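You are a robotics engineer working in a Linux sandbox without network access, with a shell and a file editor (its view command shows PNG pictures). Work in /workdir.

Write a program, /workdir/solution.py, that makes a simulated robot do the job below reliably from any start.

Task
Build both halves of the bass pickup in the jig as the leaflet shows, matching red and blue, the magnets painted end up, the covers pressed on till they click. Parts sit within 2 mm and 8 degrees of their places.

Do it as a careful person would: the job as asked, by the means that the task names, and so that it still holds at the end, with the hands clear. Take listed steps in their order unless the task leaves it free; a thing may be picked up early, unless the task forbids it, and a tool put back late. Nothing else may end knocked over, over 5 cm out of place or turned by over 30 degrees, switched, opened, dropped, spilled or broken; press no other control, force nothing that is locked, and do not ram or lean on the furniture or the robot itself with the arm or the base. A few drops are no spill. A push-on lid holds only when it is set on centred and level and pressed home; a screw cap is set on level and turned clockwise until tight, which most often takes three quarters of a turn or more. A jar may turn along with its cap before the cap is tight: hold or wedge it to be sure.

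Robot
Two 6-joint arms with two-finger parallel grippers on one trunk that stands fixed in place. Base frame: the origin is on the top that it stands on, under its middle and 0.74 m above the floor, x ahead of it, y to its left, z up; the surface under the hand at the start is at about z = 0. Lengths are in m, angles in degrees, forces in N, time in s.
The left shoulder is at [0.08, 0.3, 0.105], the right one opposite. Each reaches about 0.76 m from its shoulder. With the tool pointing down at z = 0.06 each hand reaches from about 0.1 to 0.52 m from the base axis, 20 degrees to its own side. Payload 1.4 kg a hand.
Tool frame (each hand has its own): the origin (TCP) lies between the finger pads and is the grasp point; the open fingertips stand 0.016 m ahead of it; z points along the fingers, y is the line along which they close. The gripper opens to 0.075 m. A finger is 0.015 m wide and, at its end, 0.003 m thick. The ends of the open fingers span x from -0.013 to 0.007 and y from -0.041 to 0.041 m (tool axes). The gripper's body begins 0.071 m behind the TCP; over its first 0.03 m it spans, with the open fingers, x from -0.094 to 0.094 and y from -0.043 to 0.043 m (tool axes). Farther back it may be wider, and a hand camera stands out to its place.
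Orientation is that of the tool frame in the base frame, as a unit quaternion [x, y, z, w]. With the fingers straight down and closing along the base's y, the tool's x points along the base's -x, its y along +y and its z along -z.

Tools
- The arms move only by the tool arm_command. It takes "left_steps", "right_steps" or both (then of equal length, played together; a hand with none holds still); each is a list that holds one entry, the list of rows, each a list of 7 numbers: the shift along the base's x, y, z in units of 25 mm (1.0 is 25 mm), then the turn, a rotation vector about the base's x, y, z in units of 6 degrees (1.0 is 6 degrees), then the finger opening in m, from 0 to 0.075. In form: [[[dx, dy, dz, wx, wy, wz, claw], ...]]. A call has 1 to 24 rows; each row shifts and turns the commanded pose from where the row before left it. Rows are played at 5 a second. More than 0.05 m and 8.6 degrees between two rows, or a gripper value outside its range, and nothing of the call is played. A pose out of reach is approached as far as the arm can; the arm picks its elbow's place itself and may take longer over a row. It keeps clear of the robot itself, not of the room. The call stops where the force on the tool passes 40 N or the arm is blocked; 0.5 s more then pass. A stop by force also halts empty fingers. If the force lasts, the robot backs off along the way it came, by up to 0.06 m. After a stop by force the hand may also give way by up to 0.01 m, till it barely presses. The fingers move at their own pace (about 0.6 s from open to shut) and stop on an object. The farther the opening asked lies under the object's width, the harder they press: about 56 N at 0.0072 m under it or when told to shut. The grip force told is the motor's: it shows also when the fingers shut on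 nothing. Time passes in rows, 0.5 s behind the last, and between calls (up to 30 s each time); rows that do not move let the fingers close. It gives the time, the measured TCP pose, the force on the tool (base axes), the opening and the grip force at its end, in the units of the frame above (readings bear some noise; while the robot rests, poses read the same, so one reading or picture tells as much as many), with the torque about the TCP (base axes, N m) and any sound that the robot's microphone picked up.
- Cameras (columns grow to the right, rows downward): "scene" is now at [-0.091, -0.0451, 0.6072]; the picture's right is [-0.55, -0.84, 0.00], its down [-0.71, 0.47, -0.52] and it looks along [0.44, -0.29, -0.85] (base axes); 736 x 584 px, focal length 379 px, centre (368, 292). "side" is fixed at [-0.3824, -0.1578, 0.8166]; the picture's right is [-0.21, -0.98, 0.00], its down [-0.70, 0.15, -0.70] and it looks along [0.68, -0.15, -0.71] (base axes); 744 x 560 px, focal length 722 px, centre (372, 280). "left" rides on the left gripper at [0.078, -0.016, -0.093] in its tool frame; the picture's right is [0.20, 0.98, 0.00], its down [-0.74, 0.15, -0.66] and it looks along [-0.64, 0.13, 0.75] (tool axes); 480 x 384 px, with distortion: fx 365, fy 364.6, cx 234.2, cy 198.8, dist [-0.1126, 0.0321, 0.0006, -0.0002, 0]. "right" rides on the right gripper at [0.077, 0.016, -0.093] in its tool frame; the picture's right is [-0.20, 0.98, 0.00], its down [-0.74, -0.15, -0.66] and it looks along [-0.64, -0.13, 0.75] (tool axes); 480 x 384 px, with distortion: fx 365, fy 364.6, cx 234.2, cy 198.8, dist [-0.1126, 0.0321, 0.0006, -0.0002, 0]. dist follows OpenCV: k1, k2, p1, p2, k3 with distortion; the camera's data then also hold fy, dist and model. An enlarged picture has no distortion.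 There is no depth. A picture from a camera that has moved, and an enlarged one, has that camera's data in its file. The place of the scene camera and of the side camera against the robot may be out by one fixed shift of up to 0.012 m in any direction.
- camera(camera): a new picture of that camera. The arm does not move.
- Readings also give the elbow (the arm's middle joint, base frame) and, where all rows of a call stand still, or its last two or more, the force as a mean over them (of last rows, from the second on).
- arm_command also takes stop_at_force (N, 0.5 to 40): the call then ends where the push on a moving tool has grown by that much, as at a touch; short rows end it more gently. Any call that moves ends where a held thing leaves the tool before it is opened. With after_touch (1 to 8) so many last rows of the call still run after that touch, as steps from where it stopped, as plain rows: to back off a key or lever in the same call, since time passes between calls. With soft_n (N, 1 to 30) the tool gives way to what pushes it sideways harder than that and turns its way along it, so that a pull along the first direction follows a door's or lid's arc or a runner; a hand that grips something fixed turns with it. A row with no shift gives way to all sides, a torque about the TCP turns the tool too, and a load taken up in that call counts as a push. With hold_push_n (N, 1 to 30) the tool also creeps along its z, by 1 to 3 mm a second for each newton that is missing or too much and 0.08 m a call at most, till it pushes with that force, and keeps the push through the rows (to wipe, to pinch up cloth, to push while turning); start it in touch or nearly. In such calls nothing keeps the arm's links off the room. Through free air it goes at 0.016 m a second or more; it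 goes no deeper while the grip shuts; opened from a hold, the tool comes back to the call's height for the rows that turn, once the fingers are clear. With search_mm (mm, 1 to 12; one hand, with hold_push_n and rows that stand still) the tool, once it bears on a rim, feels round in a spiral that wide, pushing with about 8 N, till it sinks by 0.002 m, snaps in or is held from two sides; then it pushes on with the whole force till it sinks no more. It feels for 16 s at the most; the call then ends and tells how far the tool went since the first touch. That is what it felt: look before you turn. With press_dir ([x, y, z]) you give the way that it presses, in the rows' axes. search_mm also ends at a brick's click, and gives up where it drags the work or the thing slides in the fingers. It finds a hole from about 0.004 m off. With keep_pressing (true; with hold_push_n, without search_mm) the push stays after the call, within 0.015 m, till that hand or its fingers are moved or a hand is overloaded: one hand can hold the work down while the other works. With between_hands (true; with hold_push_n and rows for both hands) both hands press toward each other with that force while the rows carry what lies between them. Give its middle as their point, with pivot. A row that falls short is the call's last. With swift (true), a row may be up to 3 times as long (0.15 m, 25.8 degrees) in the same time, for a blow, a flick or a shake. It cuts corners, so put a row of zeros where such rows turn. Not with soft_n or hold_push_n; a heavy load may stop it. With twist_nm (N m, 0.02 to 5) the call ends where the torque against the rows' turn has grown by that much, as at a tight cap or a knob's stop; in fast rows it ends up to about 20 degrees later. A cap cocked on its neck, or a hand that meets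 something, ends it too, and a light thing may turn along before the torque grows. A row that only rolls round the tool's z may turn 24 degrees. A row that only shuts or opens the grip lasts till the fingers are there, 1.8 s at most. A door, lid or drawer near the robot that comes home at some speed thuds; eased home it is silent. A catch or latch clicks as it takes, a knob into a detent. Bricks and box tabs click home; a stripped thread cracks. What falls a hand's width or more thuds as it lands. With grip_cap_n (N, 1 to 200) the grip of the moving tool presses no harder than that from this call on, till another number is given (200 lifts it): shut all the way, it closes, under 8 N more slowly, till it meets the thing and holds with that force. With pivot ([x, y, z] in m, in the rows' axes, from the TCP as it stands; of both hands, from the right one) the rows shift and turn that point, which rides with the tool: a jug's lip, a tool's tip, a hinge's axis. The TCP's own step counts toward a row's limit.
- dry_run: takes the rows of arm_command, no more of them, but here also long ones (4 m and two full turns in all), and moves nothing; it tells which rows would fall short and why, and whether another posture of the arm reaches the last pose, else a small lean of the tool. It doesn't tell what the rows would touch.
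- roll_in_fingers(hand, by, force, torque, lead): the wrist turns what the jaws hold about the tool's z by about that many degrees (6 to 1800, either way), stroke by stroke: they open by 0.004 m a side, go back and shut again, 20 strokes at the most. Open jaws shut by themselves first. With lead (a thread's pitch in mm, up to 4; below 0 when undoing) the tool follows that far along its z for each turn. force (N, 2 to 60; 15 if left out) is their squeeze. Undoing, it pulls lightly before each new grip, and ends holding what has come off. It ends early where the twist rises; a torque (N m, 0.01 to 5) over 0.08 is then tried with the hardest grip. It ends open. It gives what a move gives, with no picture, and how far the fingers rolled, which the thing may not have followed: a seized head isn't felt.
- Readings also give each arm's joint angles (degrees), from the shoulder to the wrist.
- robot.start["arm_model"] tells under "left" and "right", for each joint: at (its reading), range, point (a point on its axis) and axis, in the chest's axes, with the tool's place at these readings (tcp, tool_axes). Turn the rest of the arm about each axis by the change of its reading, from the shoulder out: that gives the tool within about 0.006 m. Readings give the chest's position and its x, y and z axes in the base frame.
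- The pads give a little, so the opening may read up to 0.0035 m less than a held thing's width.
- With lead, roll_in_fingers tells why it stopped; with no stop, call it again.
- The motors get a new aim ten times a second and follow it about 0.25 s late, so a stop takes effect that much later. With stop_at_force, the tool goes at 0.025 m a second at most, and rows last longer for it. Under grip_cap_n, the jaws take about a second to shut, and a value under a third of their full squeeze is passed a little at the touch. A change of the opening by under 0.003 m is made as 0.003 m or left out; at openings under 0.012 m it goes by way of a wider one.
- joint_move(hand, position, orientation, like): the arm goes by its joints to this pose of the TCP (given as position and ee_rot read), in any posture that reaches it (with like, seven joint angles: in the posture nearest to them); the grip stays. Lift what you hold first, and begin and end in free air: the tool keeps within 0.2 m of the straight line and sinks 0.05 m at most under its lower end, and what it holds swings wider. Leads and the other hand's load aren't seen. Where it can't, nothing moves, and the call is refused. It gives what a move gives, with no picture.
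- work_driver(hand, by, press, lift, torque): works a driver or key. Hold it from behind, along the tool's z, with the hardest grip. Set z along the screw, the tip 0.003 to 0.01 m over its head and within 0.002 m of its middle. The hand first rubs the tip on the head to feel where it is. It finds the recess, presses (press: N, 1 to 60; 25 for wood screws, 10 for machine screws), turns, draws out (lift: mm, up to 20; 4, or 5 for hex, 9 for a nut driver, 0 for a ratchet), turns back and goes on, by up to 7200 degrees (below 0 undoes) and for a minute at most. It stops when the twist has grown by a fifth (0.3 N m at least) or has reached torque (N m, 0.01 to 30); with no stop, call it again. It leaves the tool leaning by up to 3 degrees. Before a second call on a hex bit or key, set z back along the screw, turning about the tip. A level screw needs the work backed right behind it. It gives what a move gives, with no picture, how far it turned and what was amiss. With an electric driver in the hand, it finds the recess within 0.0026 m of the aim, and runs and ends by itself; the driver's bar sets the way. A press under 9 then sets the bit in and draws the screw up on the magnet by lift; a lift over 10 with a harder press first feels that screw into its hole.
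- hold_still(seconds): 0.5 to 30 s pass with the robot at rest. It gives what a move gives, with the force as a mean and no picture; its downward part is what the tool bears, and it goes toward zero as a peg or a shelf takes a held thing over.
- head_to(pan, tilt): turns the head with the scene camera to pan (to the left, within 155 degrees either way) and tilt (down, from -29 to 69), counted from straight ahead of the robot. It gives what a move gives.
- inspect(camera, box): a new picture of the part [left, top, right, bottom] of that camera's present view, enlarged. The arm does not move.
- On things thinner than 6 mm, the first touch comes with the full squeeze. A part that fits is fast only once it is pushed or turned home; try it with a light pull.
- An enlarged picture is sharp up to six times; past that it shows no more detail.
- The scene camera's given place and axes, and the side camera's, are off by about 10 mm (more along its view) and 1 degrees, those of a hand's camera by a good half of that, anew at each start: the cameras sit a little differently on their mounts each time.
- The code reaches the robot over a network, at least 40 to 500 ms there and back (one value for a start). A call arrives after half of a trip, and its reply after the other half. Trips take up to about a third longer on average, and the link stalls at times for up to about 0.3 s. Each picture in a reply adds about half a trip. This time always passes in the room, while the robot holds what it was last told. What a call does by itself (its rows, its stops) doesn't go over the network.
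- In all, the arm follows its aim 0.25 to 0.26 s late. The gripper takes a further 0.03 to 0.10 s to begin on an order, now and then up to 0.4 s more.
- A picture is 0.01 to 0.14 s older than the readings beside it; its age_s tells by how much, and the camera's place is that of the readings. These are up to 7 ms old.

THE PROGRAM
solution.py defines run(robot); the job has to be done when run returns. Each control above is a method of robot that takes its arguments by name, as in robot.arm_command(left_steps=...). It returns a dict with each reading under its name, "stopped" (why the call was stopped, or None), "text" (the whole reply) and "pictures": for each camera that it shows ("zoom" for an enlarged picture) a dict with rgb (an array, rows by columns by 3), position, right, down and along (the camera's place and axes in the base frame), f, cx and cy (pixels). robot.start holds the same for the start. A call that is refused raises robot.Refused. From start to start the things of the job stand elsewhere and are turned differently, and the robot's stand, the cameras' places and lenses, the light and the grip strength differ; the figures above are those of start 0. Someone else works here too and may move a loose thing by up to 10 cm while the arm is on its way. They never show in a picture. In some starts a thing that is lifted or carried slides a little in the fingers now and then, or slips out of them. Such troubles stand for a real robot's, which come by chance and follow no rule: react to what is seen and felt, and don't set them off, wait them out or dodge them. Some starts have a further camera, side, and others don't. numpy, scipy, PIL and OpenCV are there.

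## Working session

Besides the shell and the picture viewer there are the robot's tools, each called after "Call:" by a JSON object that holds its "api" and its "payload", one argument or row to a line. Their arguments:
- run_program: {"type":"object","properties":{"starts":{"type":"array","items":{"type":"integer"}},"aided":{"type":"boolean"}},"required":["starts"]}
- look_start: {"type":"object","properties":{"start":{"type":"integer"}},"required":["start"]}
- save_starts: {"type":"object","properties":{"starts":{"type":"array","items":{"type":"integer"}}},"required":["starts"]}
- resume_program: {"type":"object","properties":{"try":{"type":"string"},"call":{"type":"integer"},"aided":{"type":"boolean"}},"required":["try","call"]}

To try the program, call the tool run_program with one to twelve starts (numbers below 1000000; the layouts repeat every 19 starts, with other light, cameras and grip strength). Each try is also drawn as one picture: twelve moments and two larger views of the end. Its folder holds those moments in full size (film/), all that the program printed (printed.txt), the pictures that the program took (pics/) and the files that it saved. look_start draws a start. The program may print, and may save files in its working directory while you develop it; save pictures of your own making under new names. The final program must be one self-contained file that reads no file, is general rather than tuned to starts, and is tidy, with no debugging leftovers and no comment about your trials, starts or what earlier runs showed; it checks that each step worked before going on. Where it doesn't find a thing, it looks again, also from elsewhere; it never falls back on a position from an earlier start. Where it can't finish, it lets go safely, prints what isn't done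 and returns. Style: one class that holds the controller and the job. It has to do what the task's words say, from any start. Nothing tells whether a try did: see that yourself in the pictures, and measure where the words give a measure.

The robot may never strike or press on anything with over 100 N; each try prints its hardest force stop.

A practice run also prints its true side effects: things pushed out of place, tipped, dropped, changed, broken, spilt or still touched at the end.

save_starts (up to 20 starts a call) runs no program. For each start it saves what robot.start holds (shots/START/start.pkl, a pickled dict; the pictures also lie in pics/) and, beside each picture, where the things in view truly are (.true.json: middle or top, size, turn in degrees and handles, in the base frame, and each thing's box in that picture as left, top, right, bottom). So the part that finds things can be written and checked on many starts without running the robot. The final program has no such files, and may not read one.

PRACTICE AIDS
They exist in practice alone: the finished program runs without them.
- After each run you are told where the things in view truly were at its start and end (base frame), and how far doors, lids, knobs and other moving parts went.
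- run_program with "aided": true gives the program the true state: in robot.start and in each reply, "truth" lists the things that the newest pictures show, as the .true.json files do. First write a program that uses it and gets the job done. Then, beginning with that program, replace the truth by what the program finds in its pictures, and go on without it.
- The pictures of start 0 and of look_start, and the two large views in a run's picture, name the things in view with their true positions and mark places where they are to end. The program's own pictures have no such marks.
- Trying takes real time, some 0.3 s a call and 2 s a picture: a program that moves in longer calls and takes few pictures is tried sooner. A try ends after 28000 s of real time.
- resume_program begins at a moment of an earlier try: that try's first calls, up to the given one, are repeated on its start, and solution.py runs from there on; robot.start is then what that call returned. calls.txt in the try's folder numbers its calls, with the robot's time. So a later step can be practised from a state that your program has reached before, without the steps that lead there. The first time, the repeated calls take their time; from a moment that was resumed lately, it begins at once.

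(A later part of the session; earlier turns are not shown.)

```bash
cd /workdir && wc -l src/*.py dev/*.py && cat dev/lg.sh dev/mk.sh && cat dev/hooks.py
```

```text
    94 src/a_geometry.py
   160 src/b_edges.py
   132 src/c_models.py
   190 src/d_arm.py
   147 src/e_spot.py
    41 src/f_grasp.py
   137 src/m_motion.py
   166 src/n_look.py
   134 src/o_plan.py
   207 src/p_job.py
    19 dev/ed.py
   120 dev/hooks.py
    67 dev/kin0.py
    32 dev/replay.py
    11 dev/shots.py
    31 dev/test_plan.py
    17 dev/test_spot.py
    51 dev/tools.py
    15 dev/view.py
    97 dev/vis0.py
    11 dev/zstat.py
  1879 total
# usage: lg.sh run_start [from to] ; without range: only events
f=/workdir/runs/$(echo $1 | sed 's/_/_start/')/printed.txt
if [ -z "$2" ]; then grep -E 'Setback|Error|Failure|END|TEXT|not done|Not done' $f | cut -c1-${W:-130} | uniq -c | sed 's/^ *//'
else awk -F/ -v a=$2 -v b=$3 '/^[0-9]+\//{n=$1} n>=a && n<=b && $0!~/^ *$/' $f | sed 's/  */ /g;s/\[ /[/g' | cut -c1-${W:-150}; fi
cd /workdir && cat src/[a-y]_*.py dev/hooks.py > solution.py && python3 -c "import solution" && wc -l solution.py


import pickle, time, traceback, sys
np.set_printoptions(precision=1,suppress=True,linewidth=200)
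U=np.array([1,1,1,1/DEG,1/DEG,1/DEG])
_fit_edges,_fit_around=fit_edges,fit_around
VERB=False
DEV=SimpleNamespace(depth=0,shares=[],me=None)
def _rec(view,model,f,blockers,guess):
    DEV.shares.append(f.share)
    if hasattr(view,'shot'):
        eye=view.pose[:3,3];P=apply(f.pose,model(apply(inv(f.pose),eye))[:,:3])
        view.shot['fits'].append(dict(pose=f.pose,guess=guess,share=f.share,px=project(view,apply(inv(view.pose),P[~hidden(P,blockers,eye)])).astype(np.float32)))
def fit_edges(view,model,guess,spread,reaches,blockers=(),anchor=None):
    f=_fit_edges(view,model,guess,spread,reaches,blockers,anchor)
    if not DEV.depth: _rec(view,model,f,blockers,guess)
    return f
def fit_around(view,model,guess,spread,reaches,blockers=(),*a,**k):
    DEV.depth+=1;f=_fit_around(view,model,guess,spread,reaches,blockers,*a,**k);DEV.depth-=1
    if not DEV.depth: _rec(view,model,f,blockers,guess)
    return f
_fit_thing=fit_thing
def fit_thing(view,thing,spread,doubt,blockers,*a,**k):
    DEV.depth+=1;f=_fit_thing(view,thing,spread,doubt,blockers,*a,**k);DEV.depth-=1
    _rec(view,edges_of(thing),f,blockers,thing.pose);DEV.thing=f.share,coordinates(inv(thing.pose)@f.pose)*U;return f
class Spy:
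    def __init__(s,r): s.r=r;s.start=r.start;s.Refused=r.Refused;s.n=0;s.t=0;s.truth=None
    def __getattr__(s,name):
        def call(**k):
            s.n+=1;r=getattr(s.r,name)(**k);s.t=r.get('t',s.t)
            if r.get('pictures') and 'truth' in r: s.truth=r['truth']['things'] if isinstance(r['truth'],dict) else r['truth']
            if name in('arm_command','joint_move','hold_still'):
                for l in r['text'].split('\n'):
                    if not l.startswith(('t:','left_','right_','chest','head pan','left joints allow','right joints allow')): DEV.me.log('TEXT',l[:300])
            if name=='dry_run' and 'fall short' in r['text']: DEV.me.log('DRY',r['text'][:160].replace('\n','|'))
            return r
        return call
class Dev(PickupBuilder):
    shift=0
    def __init__(s,robot):
        DEV.me=s;s.shots=[];s.moves=[];s.states={};super().__init__(Spy(robot))
    def log(s,*a): print('%d/%.0f'%(s.robot.n,s.robot.t),*a)
    def tr(s,kind,p):
        L=[t for t in s.robot.truth or [] if t['name'].endswith(kind)]
        if not L: return ''
        t=min(L,key=lambda t:norm(np.array(t['centre'])*1000-p-s.shift));return 'true %s %s %s'%([round(x*1000) for x in (*t['centre'][:2],t['foot_top_z'][0],t['centre'][2]-t['size'][2]/2)],t['yaw'],t['tilt'])
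    def look(s,arm,point=None,span=None):
        v=super().look(arm,point,span);tags=[f.name for f in traceback.extract_stack()[-6:-1] if f.name not in('look_at',)]
        v.shot=dict(n=s.robot.n,t=s.robot.t,tag=' '.join(dict.fromkeys(tags[-3:])),cam=v.pose,tool=s.tool(arm),gap=arm.gap,fits=[],truth=s.robot.truth,fingers=s.fingers(arm),load=arm.load and (arm.load.kind,arm.load.colour));s.shots.append(v.shot);return v
    def search(s,w):
        s.log('SEARCH');super().search(w);s.log(' found',' '.join('%s%s(%.0f,%.0f,%.0f|%.1f)'%((t.colour or '_')[0],t.kind[:3],*t.pose[:3,3],t.trust) for t in s.loose))
    def sight_jig(s,arm):
        super().sight_jig(arm);s.log(' cal',arm.name,'%.2f'%DEV.shares[-1],arm.offset/DEG,arm.shift,arm.mount[:3,3])
    def hover(s,thing,seat):
        p=super().hover(thing,seat);G=inv(p.hold)@DOWN;s.log(' hover',thing.kind,thing.pose[:3,3],p.arm.name,'direct' if p.direct else 'RELAY','tilt %.0f'%(lean(thing.pose@G)/DEG),'open',p.opening,'cost %.0f'%p.cost,'q',(p.arm.angles/DEG).round());return p
    def relocate(s,arm,thing,doubt):
        T=thing.pose
        try:
            super().relocate(arm,thing,doubt)
            if thing.kind=='coil' and s.robot.truth: s.shift=min((np.array(t['centre'])*1000-thing.pose[:3,3] for t in s.robot.truth),key=norm)*[1,1,0]
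        finally: s.log('  reloc %.2f'%DEV.shares[-1],coordinates(inv(T)@s.shots[-1]['fits'][-1]['pose'])*U,'z %.1f'%thing.pose[2,3],s.tr(thing.kind,T[:3,3]))
    def measure_hold(s,arm,view=None,*a,**k):
        H=arm.hold
        try: super().measure_hold(arm,view,*a,**k)
        finally:
            s.hs=DEV.shares[-1]
            if view is None: s.log('  hold %.2f'%s.hs,np.r_[arm.hold[:3,3]-H[:3,3],coordinates(arm.hold@inv(H))[3:]/DEG],'gap %.1f'%arm.gap)
    def measure_jig(s,arm,view,jig,new,thorough=False):
        J=super().measure_jig(arm,view,jig,new,thorough)
        if arm.load is not None:
            g=turned_like(new.kind,seat_pose(s.seat,J),new.pose);s.log('   m %.2f %.2f'%(s.hs,DEV.shares[-1]),coordinates(inv(g)@new.pose)*U,'F',arm.force,s.tr(new.kind,new.pose[:3,3]+[0,0,8]))
        return J
    def insert(s,seat):
        s.seat=seat;return super().insert(seat)
    def check_seat(s,seat,*a):
        p=None
        try: p=super().check_seat(seat,*a);return p
        finally: s.log('  CHECK',*(['%.2f'%f['share'] for f in s.shots[-1]['fits']]),'' if seat.kind=='magnet' else DEV.thing[1],p and coordinates(inv(seat_pose(seat,np.eye(4)))@p.pose)*U,s.tr(seat.kind,seat_pose(seat,s.jig)[:3,3]))
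    def put_down(s,arm,seat):
        super().put_down(arm,seat);s.log(' put down',s.loose[-1].pose[:3,3])
    def play(s,arm,c,**k):
        r=super().play(arm,c,**k);s.moves and s.moves[-1]['plays'].append((c,arm.motors))
        if sys._getframe(1).f_code.co_name=='press': s.log('   press F',arm.force,s.tool(arm)[:3,3],'lean %.1f'%(lean(s.tool(arm)@DOWN)/DEG),'lead',(arm.command-arm.motors)/DEG)
        return r
    def nudge(s,arm,*a,**k):
        q=arm.angles;s.want=None;r=super().nudge(arm,*a,**k)
        if r and VERB: s.log('      n',*('%s'%(x[FINE_JOINTS]/DEG).round(2).tolist() for x in(s.want-q,arm.angles-q,arm.lag[1],arm.lag[-1])))
        return r
    def move(s,arm,path,*a,**k):
        s.want=path and path[-1];m=dict(n=s.robot.n,by=[f.name for f in traceback.extract_stack()[-7:-1]],arm=arm.name,q0=arm.angles,c0=arm.command,path=path,lag={k:v.copy() for k,v in arm.lag.items()},offset=arm.offset,plays=[]);s.moves.append(m)
        try: return super().move(arm,path,*a,**k)
        finally:
            m['q1']=arm.angles
            if path:
                m['err']=e=s.tool(arm)[:3,3]-tool_pose(arm,path[-1])[:3,3]
                if norm(e)>7: s.log('    off',e,m['by'][-1])
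    def install(s,kind,colour,half,*a):
        s.log('INSTALL',kind,half);return super().install(kind,colour,half,*a)
    def work(s):
        import os
        if int(os.getcwd().split('start')[-1])<DROPS: return s.build()
        s.search(lambda thing: True);a=s.builder=min(s.arms,key=lambda arm:norm(arm.points[0,:2]-s.jig[:2,3]));s.engage(a)
        for k,c in enumerate(['red','blue']*2):
            t=min((t for t in s.loose if (t.kind,t.colour)==('magnet',c)),key=lambda t:abs(norm(t.pose[:2,3]-a.points[0,:2])-300)+50*t.pose[2,3])
            s.pick(t,None)
            if k==3: s.travel(a,s.jig@pose(0,0,27,rz=heading(s.tool(a)@DOWN)-heading(s.jig))@DOWN,52)
            else: s.straight(a,s.tool(a)@pose(ry=-.3))
            a.load=None;s.set_fingers(a,40);s.robot.hold_still(seconds=3);s.look(a)
        s.search(lambda thing: True)
        for t in [t for t in s.robot.truth if t['name'].endswith('magnet') and t['tilt']>10]:
            s.log('lying',t);p=np.array(t['centre'])*1000+np.r_[-s.trunk[0][:,3]@s.trunk[0][:,:2]/6,0];o=p[:2]-a.points[0,:2];a.opening=30.
            for tilt in(10,40):
                if s.travel(a,pose(*p,rz=np.arctan2(o[1],o[0]))@pose(ry=-tilt*DEG)@pose(z=16)@DOWN,45): s.look(a);s.look(a,p,75)
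DROPS=900
def run(robot):
    e=Dev(robot);t=time.time()
    try: getattr(e,'work',e.build)()
    except Exception: print(traceback.format_exc())
    e.log('END built',len(e.built),'real %.0f cpu %.0f'%(time.time()-t,time.process_time()))
    pickle.dump(e.moves,open('moves.pkl','wb'));pickle.dump(e.shots,open('shots.pkl','wb'));print(' '*3000)
```

```bash
cd /workdir && cat src/p_job.py
```

```text
    # ------------------------------------------------------------ handling parts

    def hover(self, thing, seat):
        """Brings an open hand over a thing, and returns the plan for taking it."""
        for plan in islice(self.plans(thing, seat, self.arms), 30):
            self.engage(plan.arm)
            plan.arm.opening = float(plan.opening)
            if self.travel(plan.arm, thing.pose @ inv(plan.hold), CARRY_HEIGHT):
                return plan
        raise Setback(f"there is no way to take the {thing.kind}")

    def pick(self, thing, seat):
        """Takes a loose thing and lifts it."""
        for _ in range(3):
            plan = self.hover(thing, seat)
            arm = plan.arm
            self.relocate(arm, thing, 6)
            self.note(self.look(arm), self.fingers(arm) + self.trunk)
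            if self.room_at(arm, thing.pose @ inv(plan.hold), plan.opening, self.obstacles(arm, thing), 40) > 0.5:
                break
        self.shunned.append(thing.pose @ inv(plan.hold))
        self.settle(arm, raised(thing.pose @ inv(plan.hold), 15), 3)
        self.relocate(arm, thing, 2)
        self.settle(arm, thing.pose @ inv(plan.hold))
        self.set_fingers(arm, 0, grip_cap_n=GRIP)
        if not -4 < arm.gap - plan.width < 1.5:
            raise Setback(f"the fingers missed the {thing.kind}")
        self.loose = [other for other in self.loose if other is not thing]
        miss = coordinates(inv(self.tool(arm)) @ thing.pose @ inv(plan.hold))
        arm.load, arm.hold = thing, pose(*miss * (1, 0, 1, 0, 1, 0)) @ plan.hold      # the pads centre and square it
        self.shunned.pop()
        self.rise(arm, CARRY_HEIGHT)
        return plan

    def let_go(self, arm):
        thing, arm.load = arm.load, None
        self.set_fingers(arm, min(arm.gap + 12, 75))
        self.rise(arm, max(30, 80 - self.tool(arm)[2, 3]))
        return thing

    def put_down(self, arm, seat):
        """Sets the load down upright where it can be taken well."""
        self.measure_hold(arm, doubt=3)
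        for goal in islice(self.free_spots(arm, seat), 12):
            if self.travel(arm, goal @ inv(arm.hold), CARRY_HEIGHT):
                self.measure_hold(arm, doubt=3)
                self.settle(arm, raised(goal, 5) @ inv(arm.hold), 1.5)
                self.nudge(arm, self.tool(arm), raised(self.tool(arm), -8), (0, 0.5, 9, 9), speed=0.08, free=False)
                arm.load.pose = levelled(self.tool(arm) @ arm.hold, 0)
                self.loose.append(self.let_go(arm))
                return
        raise Setback(f"there is no room to set the {arm.load.kind} down")

    def fetch(self, seat):
        """Gets a part for the seat into the builder's hand, held so that it can go in."""
        def wanted(thing):
            return (thing.kind, thing.colour) == (seat.kind, seat.colour)

        def bother(thing):
            return norm(thing.pose[:2, 3] - seat_pose(seat, self.jig)[:2, 3]) + 2000 * max(0, 1.45 - thing.trust)

        for _ in range(6):
            if not any(map(wanted, self.loose)):
                self.search(wanted)
            thing = min(filter(wanted, self.loose), key=bother)
            riders = [other for other in self.loose if other.kind == "magnet" and floor_under(other.pose[:3, 3], [thing])]
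            plan = self.pick(riders[0], None) if riders else self.pick(thing, seat)
            if plan.direct:
                return
            self.put_down(plan.arm, None if riders else seat)
        raise Setback(f"the {seat.kind} could not be taken in a way that fits the jig")

    def insert(self, seat):
        """Guides the builder's load into its seat, measuring both in the same pictures, and lets go of it."""
        arm, load, depth = self.builder, self.builder.load, ENTRY_DEPTHS[seat.kind]
        goal, jig = self.approach(seat, arm.hold, self.tall_obstacles(arm)), self.jig
        if goal is None or not self.travel(arm, goal @ inv(arm.hold), max(depth + 22, CARRY_HEIGHT - goal[2, 3])):
            raise Setback(f"the {seat.kind} can't be brought to the jig as it is held")

        def miss():
            load.pose = self.tool(arm) @ arm.hold
            return coordinates(inv(goal) @ load.pose)

        def measure(thorough=False):
            nonlocal goal, jig
            view = self.look(arm, apply(jig, (*NESTS[seat.half], 28)), 130 if thorough else 110)
            if thorough or seat.kind != "magnet":
                self.measure_hold(arm, None if thorough else view, 3 if thorough else 1)
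            miss()
            jig = self.measure_jig(arm, view, jig, load, thorough)
            if seat.base is not None:
                self.measure_seated(view, jig, seat.base, self.fingers(arm) + [body_of(load)])
            goal = turned_like(seat.kind, seat_pose(seat, jig), load.pose)
            return miss()

        for _ in range(5):
            measure(thorough=True)
            for _ in range(3):
                self.straight(arm, raised(goal, depth + 3.5) @ inv(arm.hold), 0.3)
                if abs(miss()[2] - depth - 3.5) < 2 and np.abs(miss()[3:]).max() < 1.2 * DEG:
                    break
            for _ in range(2):
                measure()
                if not self.trim(arm, arm.hold, raised(goal, depth), (np.inf, 0.35, 0.35, 0.35)):
                    break
            self.nudge(arm, self.tool(arm) @ arm.hold, raised(goal, depth - 3.5), (0, np.inf, np.inf, np.inf),
                       speed=0.06, free=False)
            if miss()[2] < depth - 1 or norm(miss()[:2]) < 1.2:
                self.straight(arm, raised(goal, 3 if seat.kind == "magnet" else -3) @ inv(arm.hold), 0.15, free=False)
            left = measure()
            if left[2] < SEATED[seat.kind] and norm(left[:2]) < 2.5 and norm(left[3:5]) < 4 * DEG:
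                self.let_go(arm)
                return
            if seat.kind == "magnet":       # it stands on the coil, which tells its distance from the camera
                load.pose[:3, 3] = at_height((self.tool(arm) @ arm.mount)[:3, 3], load.pose[:3, 3], goal[2, 3] + depth)
                arm.hold = inv(self.tool(arm)) @ load.pose
            self.rise(arm, depth + 8 - miss()[2])
        raise Setback(f"the {seat.kind} would not go in")

    def check_seat(self, seat):
        """Looks whether a part sits in the seat, and if so returns it; one that lies askew counts as loose."""
        arm, part = self.builder, make_thing(seat.kind, seat.colour, seat_pose(seat, np.eye(4)))
        view = self.look(arm, apply(self.jig, (*NESTS[seat.half], 28)), 120)
        jig = self.measure_jig(arm, view, self.jig, make_thing(seat.kind, None, self.jig @ part.pose), True)
        if seat.kind == "magnet":
            if hole_is_empty(view, raised(jig @ part.pose, SIZES["coil"][2]), self.fingers(arm)) is not False:
                raise Setback("the magnet is not in its place")
            return part
        level = self.measure_seated(view, jig, part, self.fingers(arm))
        blockers = self.fingers(arm) + bracket_bodies(jig) + [body_of(other, jig) for other in self.built]
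        free = fit_thing(view, make_thing(seat.kind, seat.colour, level.pose), (2, 3, 3, 2), 1.5, blockers)
        if free.share > 0.6 and free.count > 1.15 * level.count:
            self.loose.append(make_thing(seat.kind, seat.colour, free.pose))
            raise Setback(f"the {seat.kind} lies askew")
        if level.share < 0.55:
            raise Setback(f"the {seat.kind} is not in its place")
        return part

    def press(self, seat):
        """Presses on a cover's top with both fingertips until it clicks."""
        arm, hold = self.builder, inv(pose(1, 0, SIZES["cover"][2] + FINGERTIP) @ DOWN)
        goal = turned_like("cover", seat_pose(seat, self.jig), self.tool(arm) @ hold)
        arm.opening = 16.0
        self.settle(arm, raised(goal, 14) @ inv(hold), 2)
        view = self.look(arm, goal[:3, 3], 110)
        jig = self.measure_jig(arm, view, self.jig, make_thing("cover", None, raised(goal, 1)), True)
        goal = turned_like("cover", seat_pose(seat, jig), goal)
        self.settle(arm, raised(goal, 6) @ inv(hold))
        self.nudge(arm, self.tool(arm), goal @ inv(hold), 0.5, speed=0.08, free=False)
        rest, heard = arm.command, False
        lead = -jacobian(arm, links(arm, arm.angles), goal[:3, 3])[2] / STIFFNESS
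        forces = np.arange(2, 48, 2.0)
        for stage in forces[:22].reshape(-1, 2):
            heard = "click" in self.play(arm, [rest + lead * force for force in stage[[0, 1, 1, 1]]])["text"]
            if heard or arm.force[2] > 34:
                break
        self.play(arm, [rest + lead * force for force in np.linspace(stage[1], 0, 6)])
        self.rise(arm, 30)
        if not heard:
            raise Setback("the cover did not click")

    def recover(self):
        """Brings both arms back to a known state, empty or with the load lifted."""
        for arm in self.arms:
            self.regain(arm)
            if arm.load is not None and arm.gap < 3:
                arm.load = None
            if arm.load is None and arm.opening == 0:
                self.set_fingers(arm, min(arm.gap + 12, 75))
            if self.tool(arm)[2, 3] < 75:
                self.rise(arm, 85 - self.tool(arm)[2, 3])

    def install(self, kind, colour, half, base, offset):
        """Puts one part into its seat, at that offset from the base part or the jig."""
        seat = SimpleNamespace(kind=kind, colour=colour, half=half, base=base, offset=offset)
        for attempt in range(4):
            try:
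                if attempt:
                    self.recover()
                    for arm in self.arms:
                        if arm.load is not None:
                            self.put_down(arm, seat)
                    self.loose = []
                self.fetch(seat)
                self.insert(seat)
                if kind == "cover":
                    self.press(seat)
                self.built.append(self.check_seat(seat))
                return self.built[-1]
            except Setback as setback:
                print(f"Setback: {setback}")
        raise Failure("too many setbacks")

    def build(self):
        """The leaflet's steps, in its order."""
        self.search(lambda thing: True)
        self.builder = min(self.arms, key=lambda arm: norm(arm.points[0, :2] - self.jig[:2, 3]))
        self.engage(self.builder)
        plates = {half: self.install("plate", None, half, None, pose(*NESTS[half], JIG_TOP)) for half in NESTS}
        coils = {half: self.install("coil", half, half, plates[half], pose(z=PLATE_FLOOR)) for half in NESTS}
        for half in NESTS:
            for x in HOLES:
                self.install("magnet", half, half, coils[half], pose(x))
        for half in NESTS:
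            self.install("cover", None, half, coils[half], pose(z=SIZES["plate"][2] - PLATE_FLOOR))
        self.park(self.builder)
```

```bash
cd /workdir && cat src/m_motion.py src/n_look.py
```

```text
# ---------------------------------------------------------------- the controller and the job

class Setback(Exception):
    """A step went wrong in a way that calls for a fresh look."""


class Failure(Exception):
    """A step can't be done."""


class PickupBuilder:
    """Finds the parts, and guides each one into its place by the hand's camera."""

    def __init__(self, robot):
        self.robot = robot
        self.arms = [make_arm(robot.start, name) for name in ("left", "right")]
        self.trunk = trunk_bodies(np.zeros(3), self.arms)
        self.jig = self.leaflet = self.builder = None
        self.loose, self.built, self.tabletop, self.shunned = [], [], [], []
        self.corrections = {"scene": np.eye(4), "side": np.eye(4)}

    # ------------------------------------------------------------ moving

    def take_reading(self, reply):
        for arm in self.arms:
            arm.motors = motor_angles(arm, reply)
            arm.angles = arm.motors - gear_play(arm.command - arm.motors) + arm.offset
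            arm.gap = reply[arm.name + "_finger_gap"] * 1000
            arm.force = np.array(reply.get(arm.name + "_mean force", reply[arm.name + "_contact_force"]))

    def tool(self, arm):
        return tool_pose(arm, arm.angles)

    def rows(self, arm, commands, split=True):
        """The rows that lead through these joint commands, each with the command that it reaches."""
        result, before, waiting = [], arm.command, list(commands)
        while waiting:
            origin, goal = tool_pose(arm, before), tool_pose(arm, waiting[0])
            shift, turn = goal[:3, 3] - origin[:3, 3], coordinates(goal @ inv(origin))[3:]
            if split and (norm(shift) > 49 or norm(turn) > 8.4 * DEG):
                waiting.insert(0, (before + waiting[0]) / 2)
            else:
                before = waiting.pop(0)
                result.append((np.r_[shift / 25, turn / (6 * DEG), arm.opening / 1000].tolist(), before))
        return result

    def play(self, arm, commands, **options):
        """Plays joint commands and returns the robot's last reply."""
        rows = self.rows(arm, commands)
        for part in np.array_split(np.arange(len(rows)), -(-len(rows) // 24)):
            reply = self.robot.arm_command(**{arm.name + "_steps": [[rows[i][0] for i in part]]}, **options)
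            arm.command = rows[part[-1]][1]
            self.take_reading(reply)
            if reply["stopped"]:
                raise Setback(f"the {arm.name} arm stopped: {reply['stopped']}")
            if "out of reach" in reply["text"]:
                raise Setback(f"the {arm.name} arm could not follow")
        return reply

    def move(self, arm, path, speed=0.8, free=True):
        """Follows a path of postures, leading each joint by as much as friction holds it back."""
        if path is None:
            raise Setback("the way is out of the arm's reach")
        path = np.array([arm.angles, *path])
        frames = [tool_pose(arm, angles) for angles in path]
        steps = [coordinates(inv(a) @ b) for a, b in zip(frames, frames[1:])]
        marks = np.cumsum([0] + [max(norm(step[:3]) / 45, norm(step[3:]) / (7.5 * DEG), 1e-6) for step in steps])
        stations, stride = [marks[-1]], 0.025
        while stations[0] > stride:
            stations.insert(0, stations[0] - stride)
            stride = min(2.2 * stride, speed, max(0.6 * stations[0], 0.15))
        held, way, commands = path[0].copy(), np.zeros(6), []
        for station in stations:
            angles = np.array([np.interp(station, marks, joint) for joint in path.T])
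            moving = np.abs(angles - held) > 0.02 * DEG
            way[moving], held[moving] = np.sign(angles - held)[moving], angles[moving]
            lag = np.where(way > 0, arm.lag[1], arm.lag[-1]) * np.abs(way)
            commands.append(np.where(way != 0, held - arm.offset + lag, arm.command))
        reply = self.play(arm, commands + [commands[-1], commands[-1] - lag / 2])
        trailed = commands[-1] + arm.offset - arm.angles
        if free:
            if (np.abs(trailed) > 4 * DEAD_BAND.clip(DEG)).any():
                raise Setback(f"the {arm.name} arm fell short of its goal")
            for sign, lags in arm.lag.items():
                stuck = sign * (arm.angles - path[0]) < 0.04 * DEG
                change = sign * np.clip(sign * trailed, 0.3 * DEAD_BAND, 1.8 * DEAD_BAND) - lags
                lags += np.where(stuck, 0.9 * change + sign * 0.05 * DEG, 0.35 * change) * (way == sign)
        return reply

    def straight(self, arm, goal, speed=0.45, free=True):
        return self.move(arm, straight_path(arm, arm.angles, goal), speed, free)

    def set_fingers(self, arm, opening, **options):
        arm.opening = float(opening)
        return self.play(arm, [arm.command] * 2, **options)

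    def regain(self, arm):
        """Makes the commanded pose known again by sending the arm to where it stands."""
        self.take_reading(self.robot.hold_still(seconds=0.5))
        here = tool_pose(arm, arm.motors)
        reply = self.robot.joint_move(hand=arm.name, position=((here[:3, 3] - arm.shift) / 1000).tolist(),
                                      orientation=Rotation.from_matrix(here[:3, :3]).as_quat().tolist(),
                                      like=np.insert(arm.motors / DEG, 2, 0).tolist())
        arm.command = arm.motors
        self.take_reading(reply)

    def nudge(self, arm, frame, goal, tolerance, **options):
        """Takes a frame that rides on the hand toward the goal by the shoulder and the wrist, which step finest.

        A joint stays still if its share of the way is within its tolerance. Returns whether any moved.
        """
        scale = np.array([1, 1, 1, 30])
        slope = jacobian(arm, links(arm, arm.angles), frame[:3, 3])[np.ix_([0, 1, 2, 5], FINE_JOINTS)] * scale[:, None]
        miss = np.r_[goal[:3, 3] - frame[:3, 3], coordinates(goal @ inv(frame))[5]] * scale
        turns = np.linalg.solve(slope, miss)
        turns[np.abs(turns) * norm(slope, axis=0) < tolerance] = 0
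        if turns.any():
            self.move(arm, [arm.angles + np.eye(6)[:, FINE_JOINTS] @ turns], **options)
        return turns.any()

    def trim(self, arm, hold, goal, tolerance):
        """Nudges till the readings put the frame that is held so at the goal. Returns whether that took any."""
        count = 0
        while count < 5 and self.nudge(arm, self.tool(arm) @ hold, goal, tolerance):
            count += 1
        return count > 0

    def settle(self, arm, goal, tolerance=0.8):
        """Brings the tool to the goal on a straight line, and then closer than friction would leave it."""
        self.straight(arm, goal, 0.4)
        self.trim(arm, np.eye(4), goal, tolerance)

    def rise(self, arm, height):
        """Lifts the tool; at the end of the arm's reach by the shoulder alone."""
        self.move(arm, rising_path(arm, arm.angles, height) or [arm.angles - np.eye(6)[1] * height / 600], 0.5)

    # ------------------------------------------------------------ looking

    def overview(self, camera):
        """A fixed camera's whole view, pieced together from enlarged pictures."""
        plain = self.robot.camera(camera=camera)["pictures"][camera]
        zoom, size = int(np.ceil(1100 / plain["f"])), np.array(plain["rgb"].shape[1::-1])
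        whole = {key: plain[key] for key in ("position", "right", "down", "along")}
        whole.update({key: zoom * plain[key] for key in ("f", "cx", "cy")}, rgb=cv2.resize(plain["rgb"], zoom * size))
        for tile in np.ndindex(zoom, zoom):
            left, top, right, bottom = np.r_[tile * size // zoom, np.add(tile, 1) * size // zoom].tolist()
            piece = self.robot.inspect(camera=camera, box=[left, top, right, bottom])["pictures"]["zoom"]
            gain, scale = plain["rgb"][top:bottom, left:right].mean() / piece["rgb"].mean(), whole["f"] / piece["f"]
            shift = [whole[key] - 0.5 - scale * (piece[key] - 0.5) for key in ("cx", "cy")]
            cv2.warpAffine(cv2.convertScaleAbs(piece["rgb"], alpha=gain), np.c_[scale * np.eye(2), shift],
                           zoom * size, whole["rgb"], borderMode=cv2.BORDER_TRANSPARENT)
        return make_view(whole)

    def look(self, arm, point=None, span=None):
        """The hand camera's view; given a point, enlarged to that span round it."""
        camera, lens = self.tool(arm) @ arm.mount, arm.lens
        if point is None:
            picture = self.robot.camera(camera=arm.name)["pictures"][arm.name]
        else:
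            seen = apply(inv(camera), point)
            half = lens.size / 2 * min(1, span * lens.focal[0] / max(seen[2], 1) / lens.size[0])
            middle = np.clip(project(lens, seen), half, lens.size - half)
            area = np.r_[middle - half, middle + half].round().astype(int).tolist()
            picture = self.robot.inspect(camera=arm.name, box=area)["pictures"]["zoom"]
        view = make_view(picture)
        view.pose = camera
        return view

    def look_at(self, arm, thing, margin):
        return self.look(arm, corners_of(thing).mean(axis=0), 2.5 * (max(SIZES[thing.kind][0], 9) + margin))

    def fingers(self, arm):
        squeeze = 2.0 if arm.opening == 0 else 0.0
        return [planes(apply(self.tool(arm), corners)) for corners in finger_bodies(arm.gap + squeeze)]

    def fixed_views(self):
        """Views from the head and the side, each set right by where it shows the jig."""
        pan, tilt = self.robot.start["head pan, tilt"]
        for arm in self.arms:
            self.park(arm)
        for camera, turn in (("scene", 0), ("side", 0), ("scene", -50), ("scene", 50)):
            if camera not in self.robot.start["pictures"]:
                continue
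            self.robot.head_to(pan=float(pan + turn), tilt=68.0 if turn else float(tilt))
            view = self.overview(camera)
            seen = spot_jig(view, self.built)
            if seen is not None:
                self.jig = levelled(seen, 0) if self.jig is None else self.jig
                self.corrections[camera] = inv(view.pose) @ self.jig @ inv(seen) @ view.pose
            view.pose = view.pose @ self.corrections[camera]
            if self.jig is not None:
                self.leaflet = spot_leaflet(view) if self.leaflet is None else self.leaflet
                yield view, self.trunk

    def hand_views(self):
        """Views from both hands as they sweep over the table round the jig."""
        for arm in self.arms:
            for radius, way in ((170, 1), (340, -1)):
                for bearing in np.radians(np.arange(-140, 141, 28)) * way:
                    tool = pose(*arm.points[0, :2], 130, rz=bearing) @ pose(radius, ry=-radius / 4000) @ DOWN
                    if norm(tool[:2, 3] - self.jig[:2, 3]) < 480:
                        self.engage(arm)
                        arm.opening = 75.0
                        if self.travel(arm, tool):
                            yield self.look(arm), self.fingers(arm) + self.trunk

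    def note(self, view, blockers):
        """Adds the loose things in a view to those that are known."""
        printed = [planes(apply(self.jig, box(*SIZES["jig"][:2], 0, JIG_TOP + 5)))]
        printed += [grown(body_of(part, self.jig), 2) for part in self.built]
        printed += [] if self.leaflet is None else [grown(planes(apply(self.leaflet, LEAFLET)), 16)]
        for thing in spot_things(view, blockers + printed, self.loose):
            if not any(other.kind == thing.kind and norm(other.pose[:2, 3] - thing.pose[:2, 3]) < 18
                       for other in self.loose):
                self.loose.append(thing)
                self.tabletop.append(thing.pose[:2, 3])

    def search(self, wanted):
        """Forgets where the loose things lay and looks round until it finds a wanted one."""
        self.loose = []
        for views in (self.fixed_views, self.hand_views):
            for view, blockers in views():
                self.note(view, blockers)
                if any(map(wanted, self.loose)):
                    return
            if self.jig is None:
                raise Failure("the jig is nowhere to be seen")
        raise Failure("the part is nowhere to be seen")

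    def find_mount(self, arm):
        """Measures where the camera sits on the hand from how it sees the fingers."""
        view = self.look(arm)
        fit = fit_around(view, lambda eye: finger_edges(eye, arm.gap), self.tool(arm),
                         [5, 5, 5, 0.4, 0.4, 0.4], (5, 3, 2, 1, 1))
        if fit.share > 0.5:
            arm.mount = inv(fit.pose) @ view.pose

    def sight_jig(self, arm):
        """Finds the jig in the hand's view, and corrects the arm's model by it."""
        view, blockers = self.look(arm), self.fingers(arm) + [body_of(part, self.jig) for part in self.built]
        steps = (0,) if arm.sightings else (0, -30, 30)
        fit = max((fit_around(view, jig_edges, self.jig @ pose(x, y), [20, 20, 10, 4, 4, 6], (10, 6, 4, 3, 2, 1, 1), blockers)
                   for x in steps for y in steps), key=lambda fit: fit.count)
        if fit.share > 0.7:
            arm.sightings.append((arm.angles - arm.offset, arm.mount @ inv(view.pose) @ fit.pose))
            fit_arm(arm, self.jig)

    def calibrate(self, arm):
        """Shows the jig to the hand's camera from two sides."""
        outward, ready = self.jig[:2, 3] - arm.points[0, :2], tool_pose(arm, READY)[:3, 3] - arm.shift
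        short, arm.sightings, arm.opening = max(0, norm(outward) - 350), [], 75.0
        for turn in (-40, 40, -20, 20, 0):
            tool = (pose(*self.jig[:2, 3], 115, rz=np.arctan2(outward[1], outward[0]))
                    @ pose(-short, ry=-short / 1200) @ pose(rz=turn * DEG / (1 + short / 60)) @ DOWN)
            if len(arm.sightings) < 2 and self.travel(arm, tool):
                if not arm.sightings:
                    self.find_mount(arm)
                self.sight_jig(arm)
        if arm is self.builder:         # the robot's own frame lies where the readings place it
            self.trunk = trunk_bodies((tool_pose(arm, READY + arm.offset)[:3, 3] - ready) * (1, 1, 0), self.arms)

    def relocate(self, arm, thing, doubt):
        """Measures a loose thing that lies within the doubt of where it is noted."""
        view = self.look_at(arm, thing, 10 + 2 * doubt)
        blockers = self.fingers(arm)
        fit = fit_thing(view, thing, (2 * doubt, 2, 1, 5), doubt, blockers)
        if fit.share < 0.55:
            raise Setback(f"the {thing.kind} is not where it was")
        thing.pose = levelled(fit.pose)

    def measure_hold(self, arm, view=None, doubt=1.5):
        """Measures how the load sits in the fingers."""
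        load = arm.load
        load.pose = self.tool(arm) @ arm.hold
        view = view or self.look_at(arm, load, 4 + doubt)
        fit = fit_thing(view, load, (doubt, doubt, 1.5, 1), doubt, self.fingers(arm))
        if fit.share < 0.35:
            raise Setback(f"the {load.kind} is not in the fingers as it was")
        if load.kind == "magnet":       # too small for its size to tell its distance
            sight = fit.pose[:3, 3] - view.pose[:3, 3]
            fit.pose[:3, 3] += sight * (norm(load.pose[:3, 3] - view.pose[:3, 3]) / norm(sight) - 1)
        load.pose, arm.hold = fit.pose, inv(self.tool(arm)) @ fit.pose

    def measure_jig(self, arm, view, jig, newcomer, thorough=False):
        """The jig's pose in a close view, part of which the newcomer may hide."""
        blockers = self.fingers(arm) + [body_of(newcomer)] + [grown(body_of(part, jig), 0.5) for part in self.built]
        fit = (fit_around if thorough else fit_edges)(view, jig_edges, jig, [4, 4, 2, 0.6, 0.6, 1], (3, 2, 1, 0.5), blockers)
        if fit.share < 0.55:
            if thorough:
                raise Setback("the jig is not to be made out")
            return self.measure_jig(arm, view, jig, newcomer, True)
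        return fit.pose

    def measure_seated(self, view, jig, part, blockers):
        """Fits a part that sits in the jig with some play, and notes its pose if it is clear."""
        blockers = blockers + bracket_bodies(jig) + [body_of(other, jig) for other in self.built if other is not part]
        fit = (fit_edges if part.kind == "plate" else fit_around)(
            view, edges_of(part), jig @ part.pose, [0.7, 0.7, 0.1, 0.2, 0.2, 1], (1.2, 0.7, 0.4), blockers)
        if fit.share > 0.7 and fit.count > 25:
            part.pose = levelled(inv(jig) @ fit.pose, part.pose[2, 3])
        return fit
```

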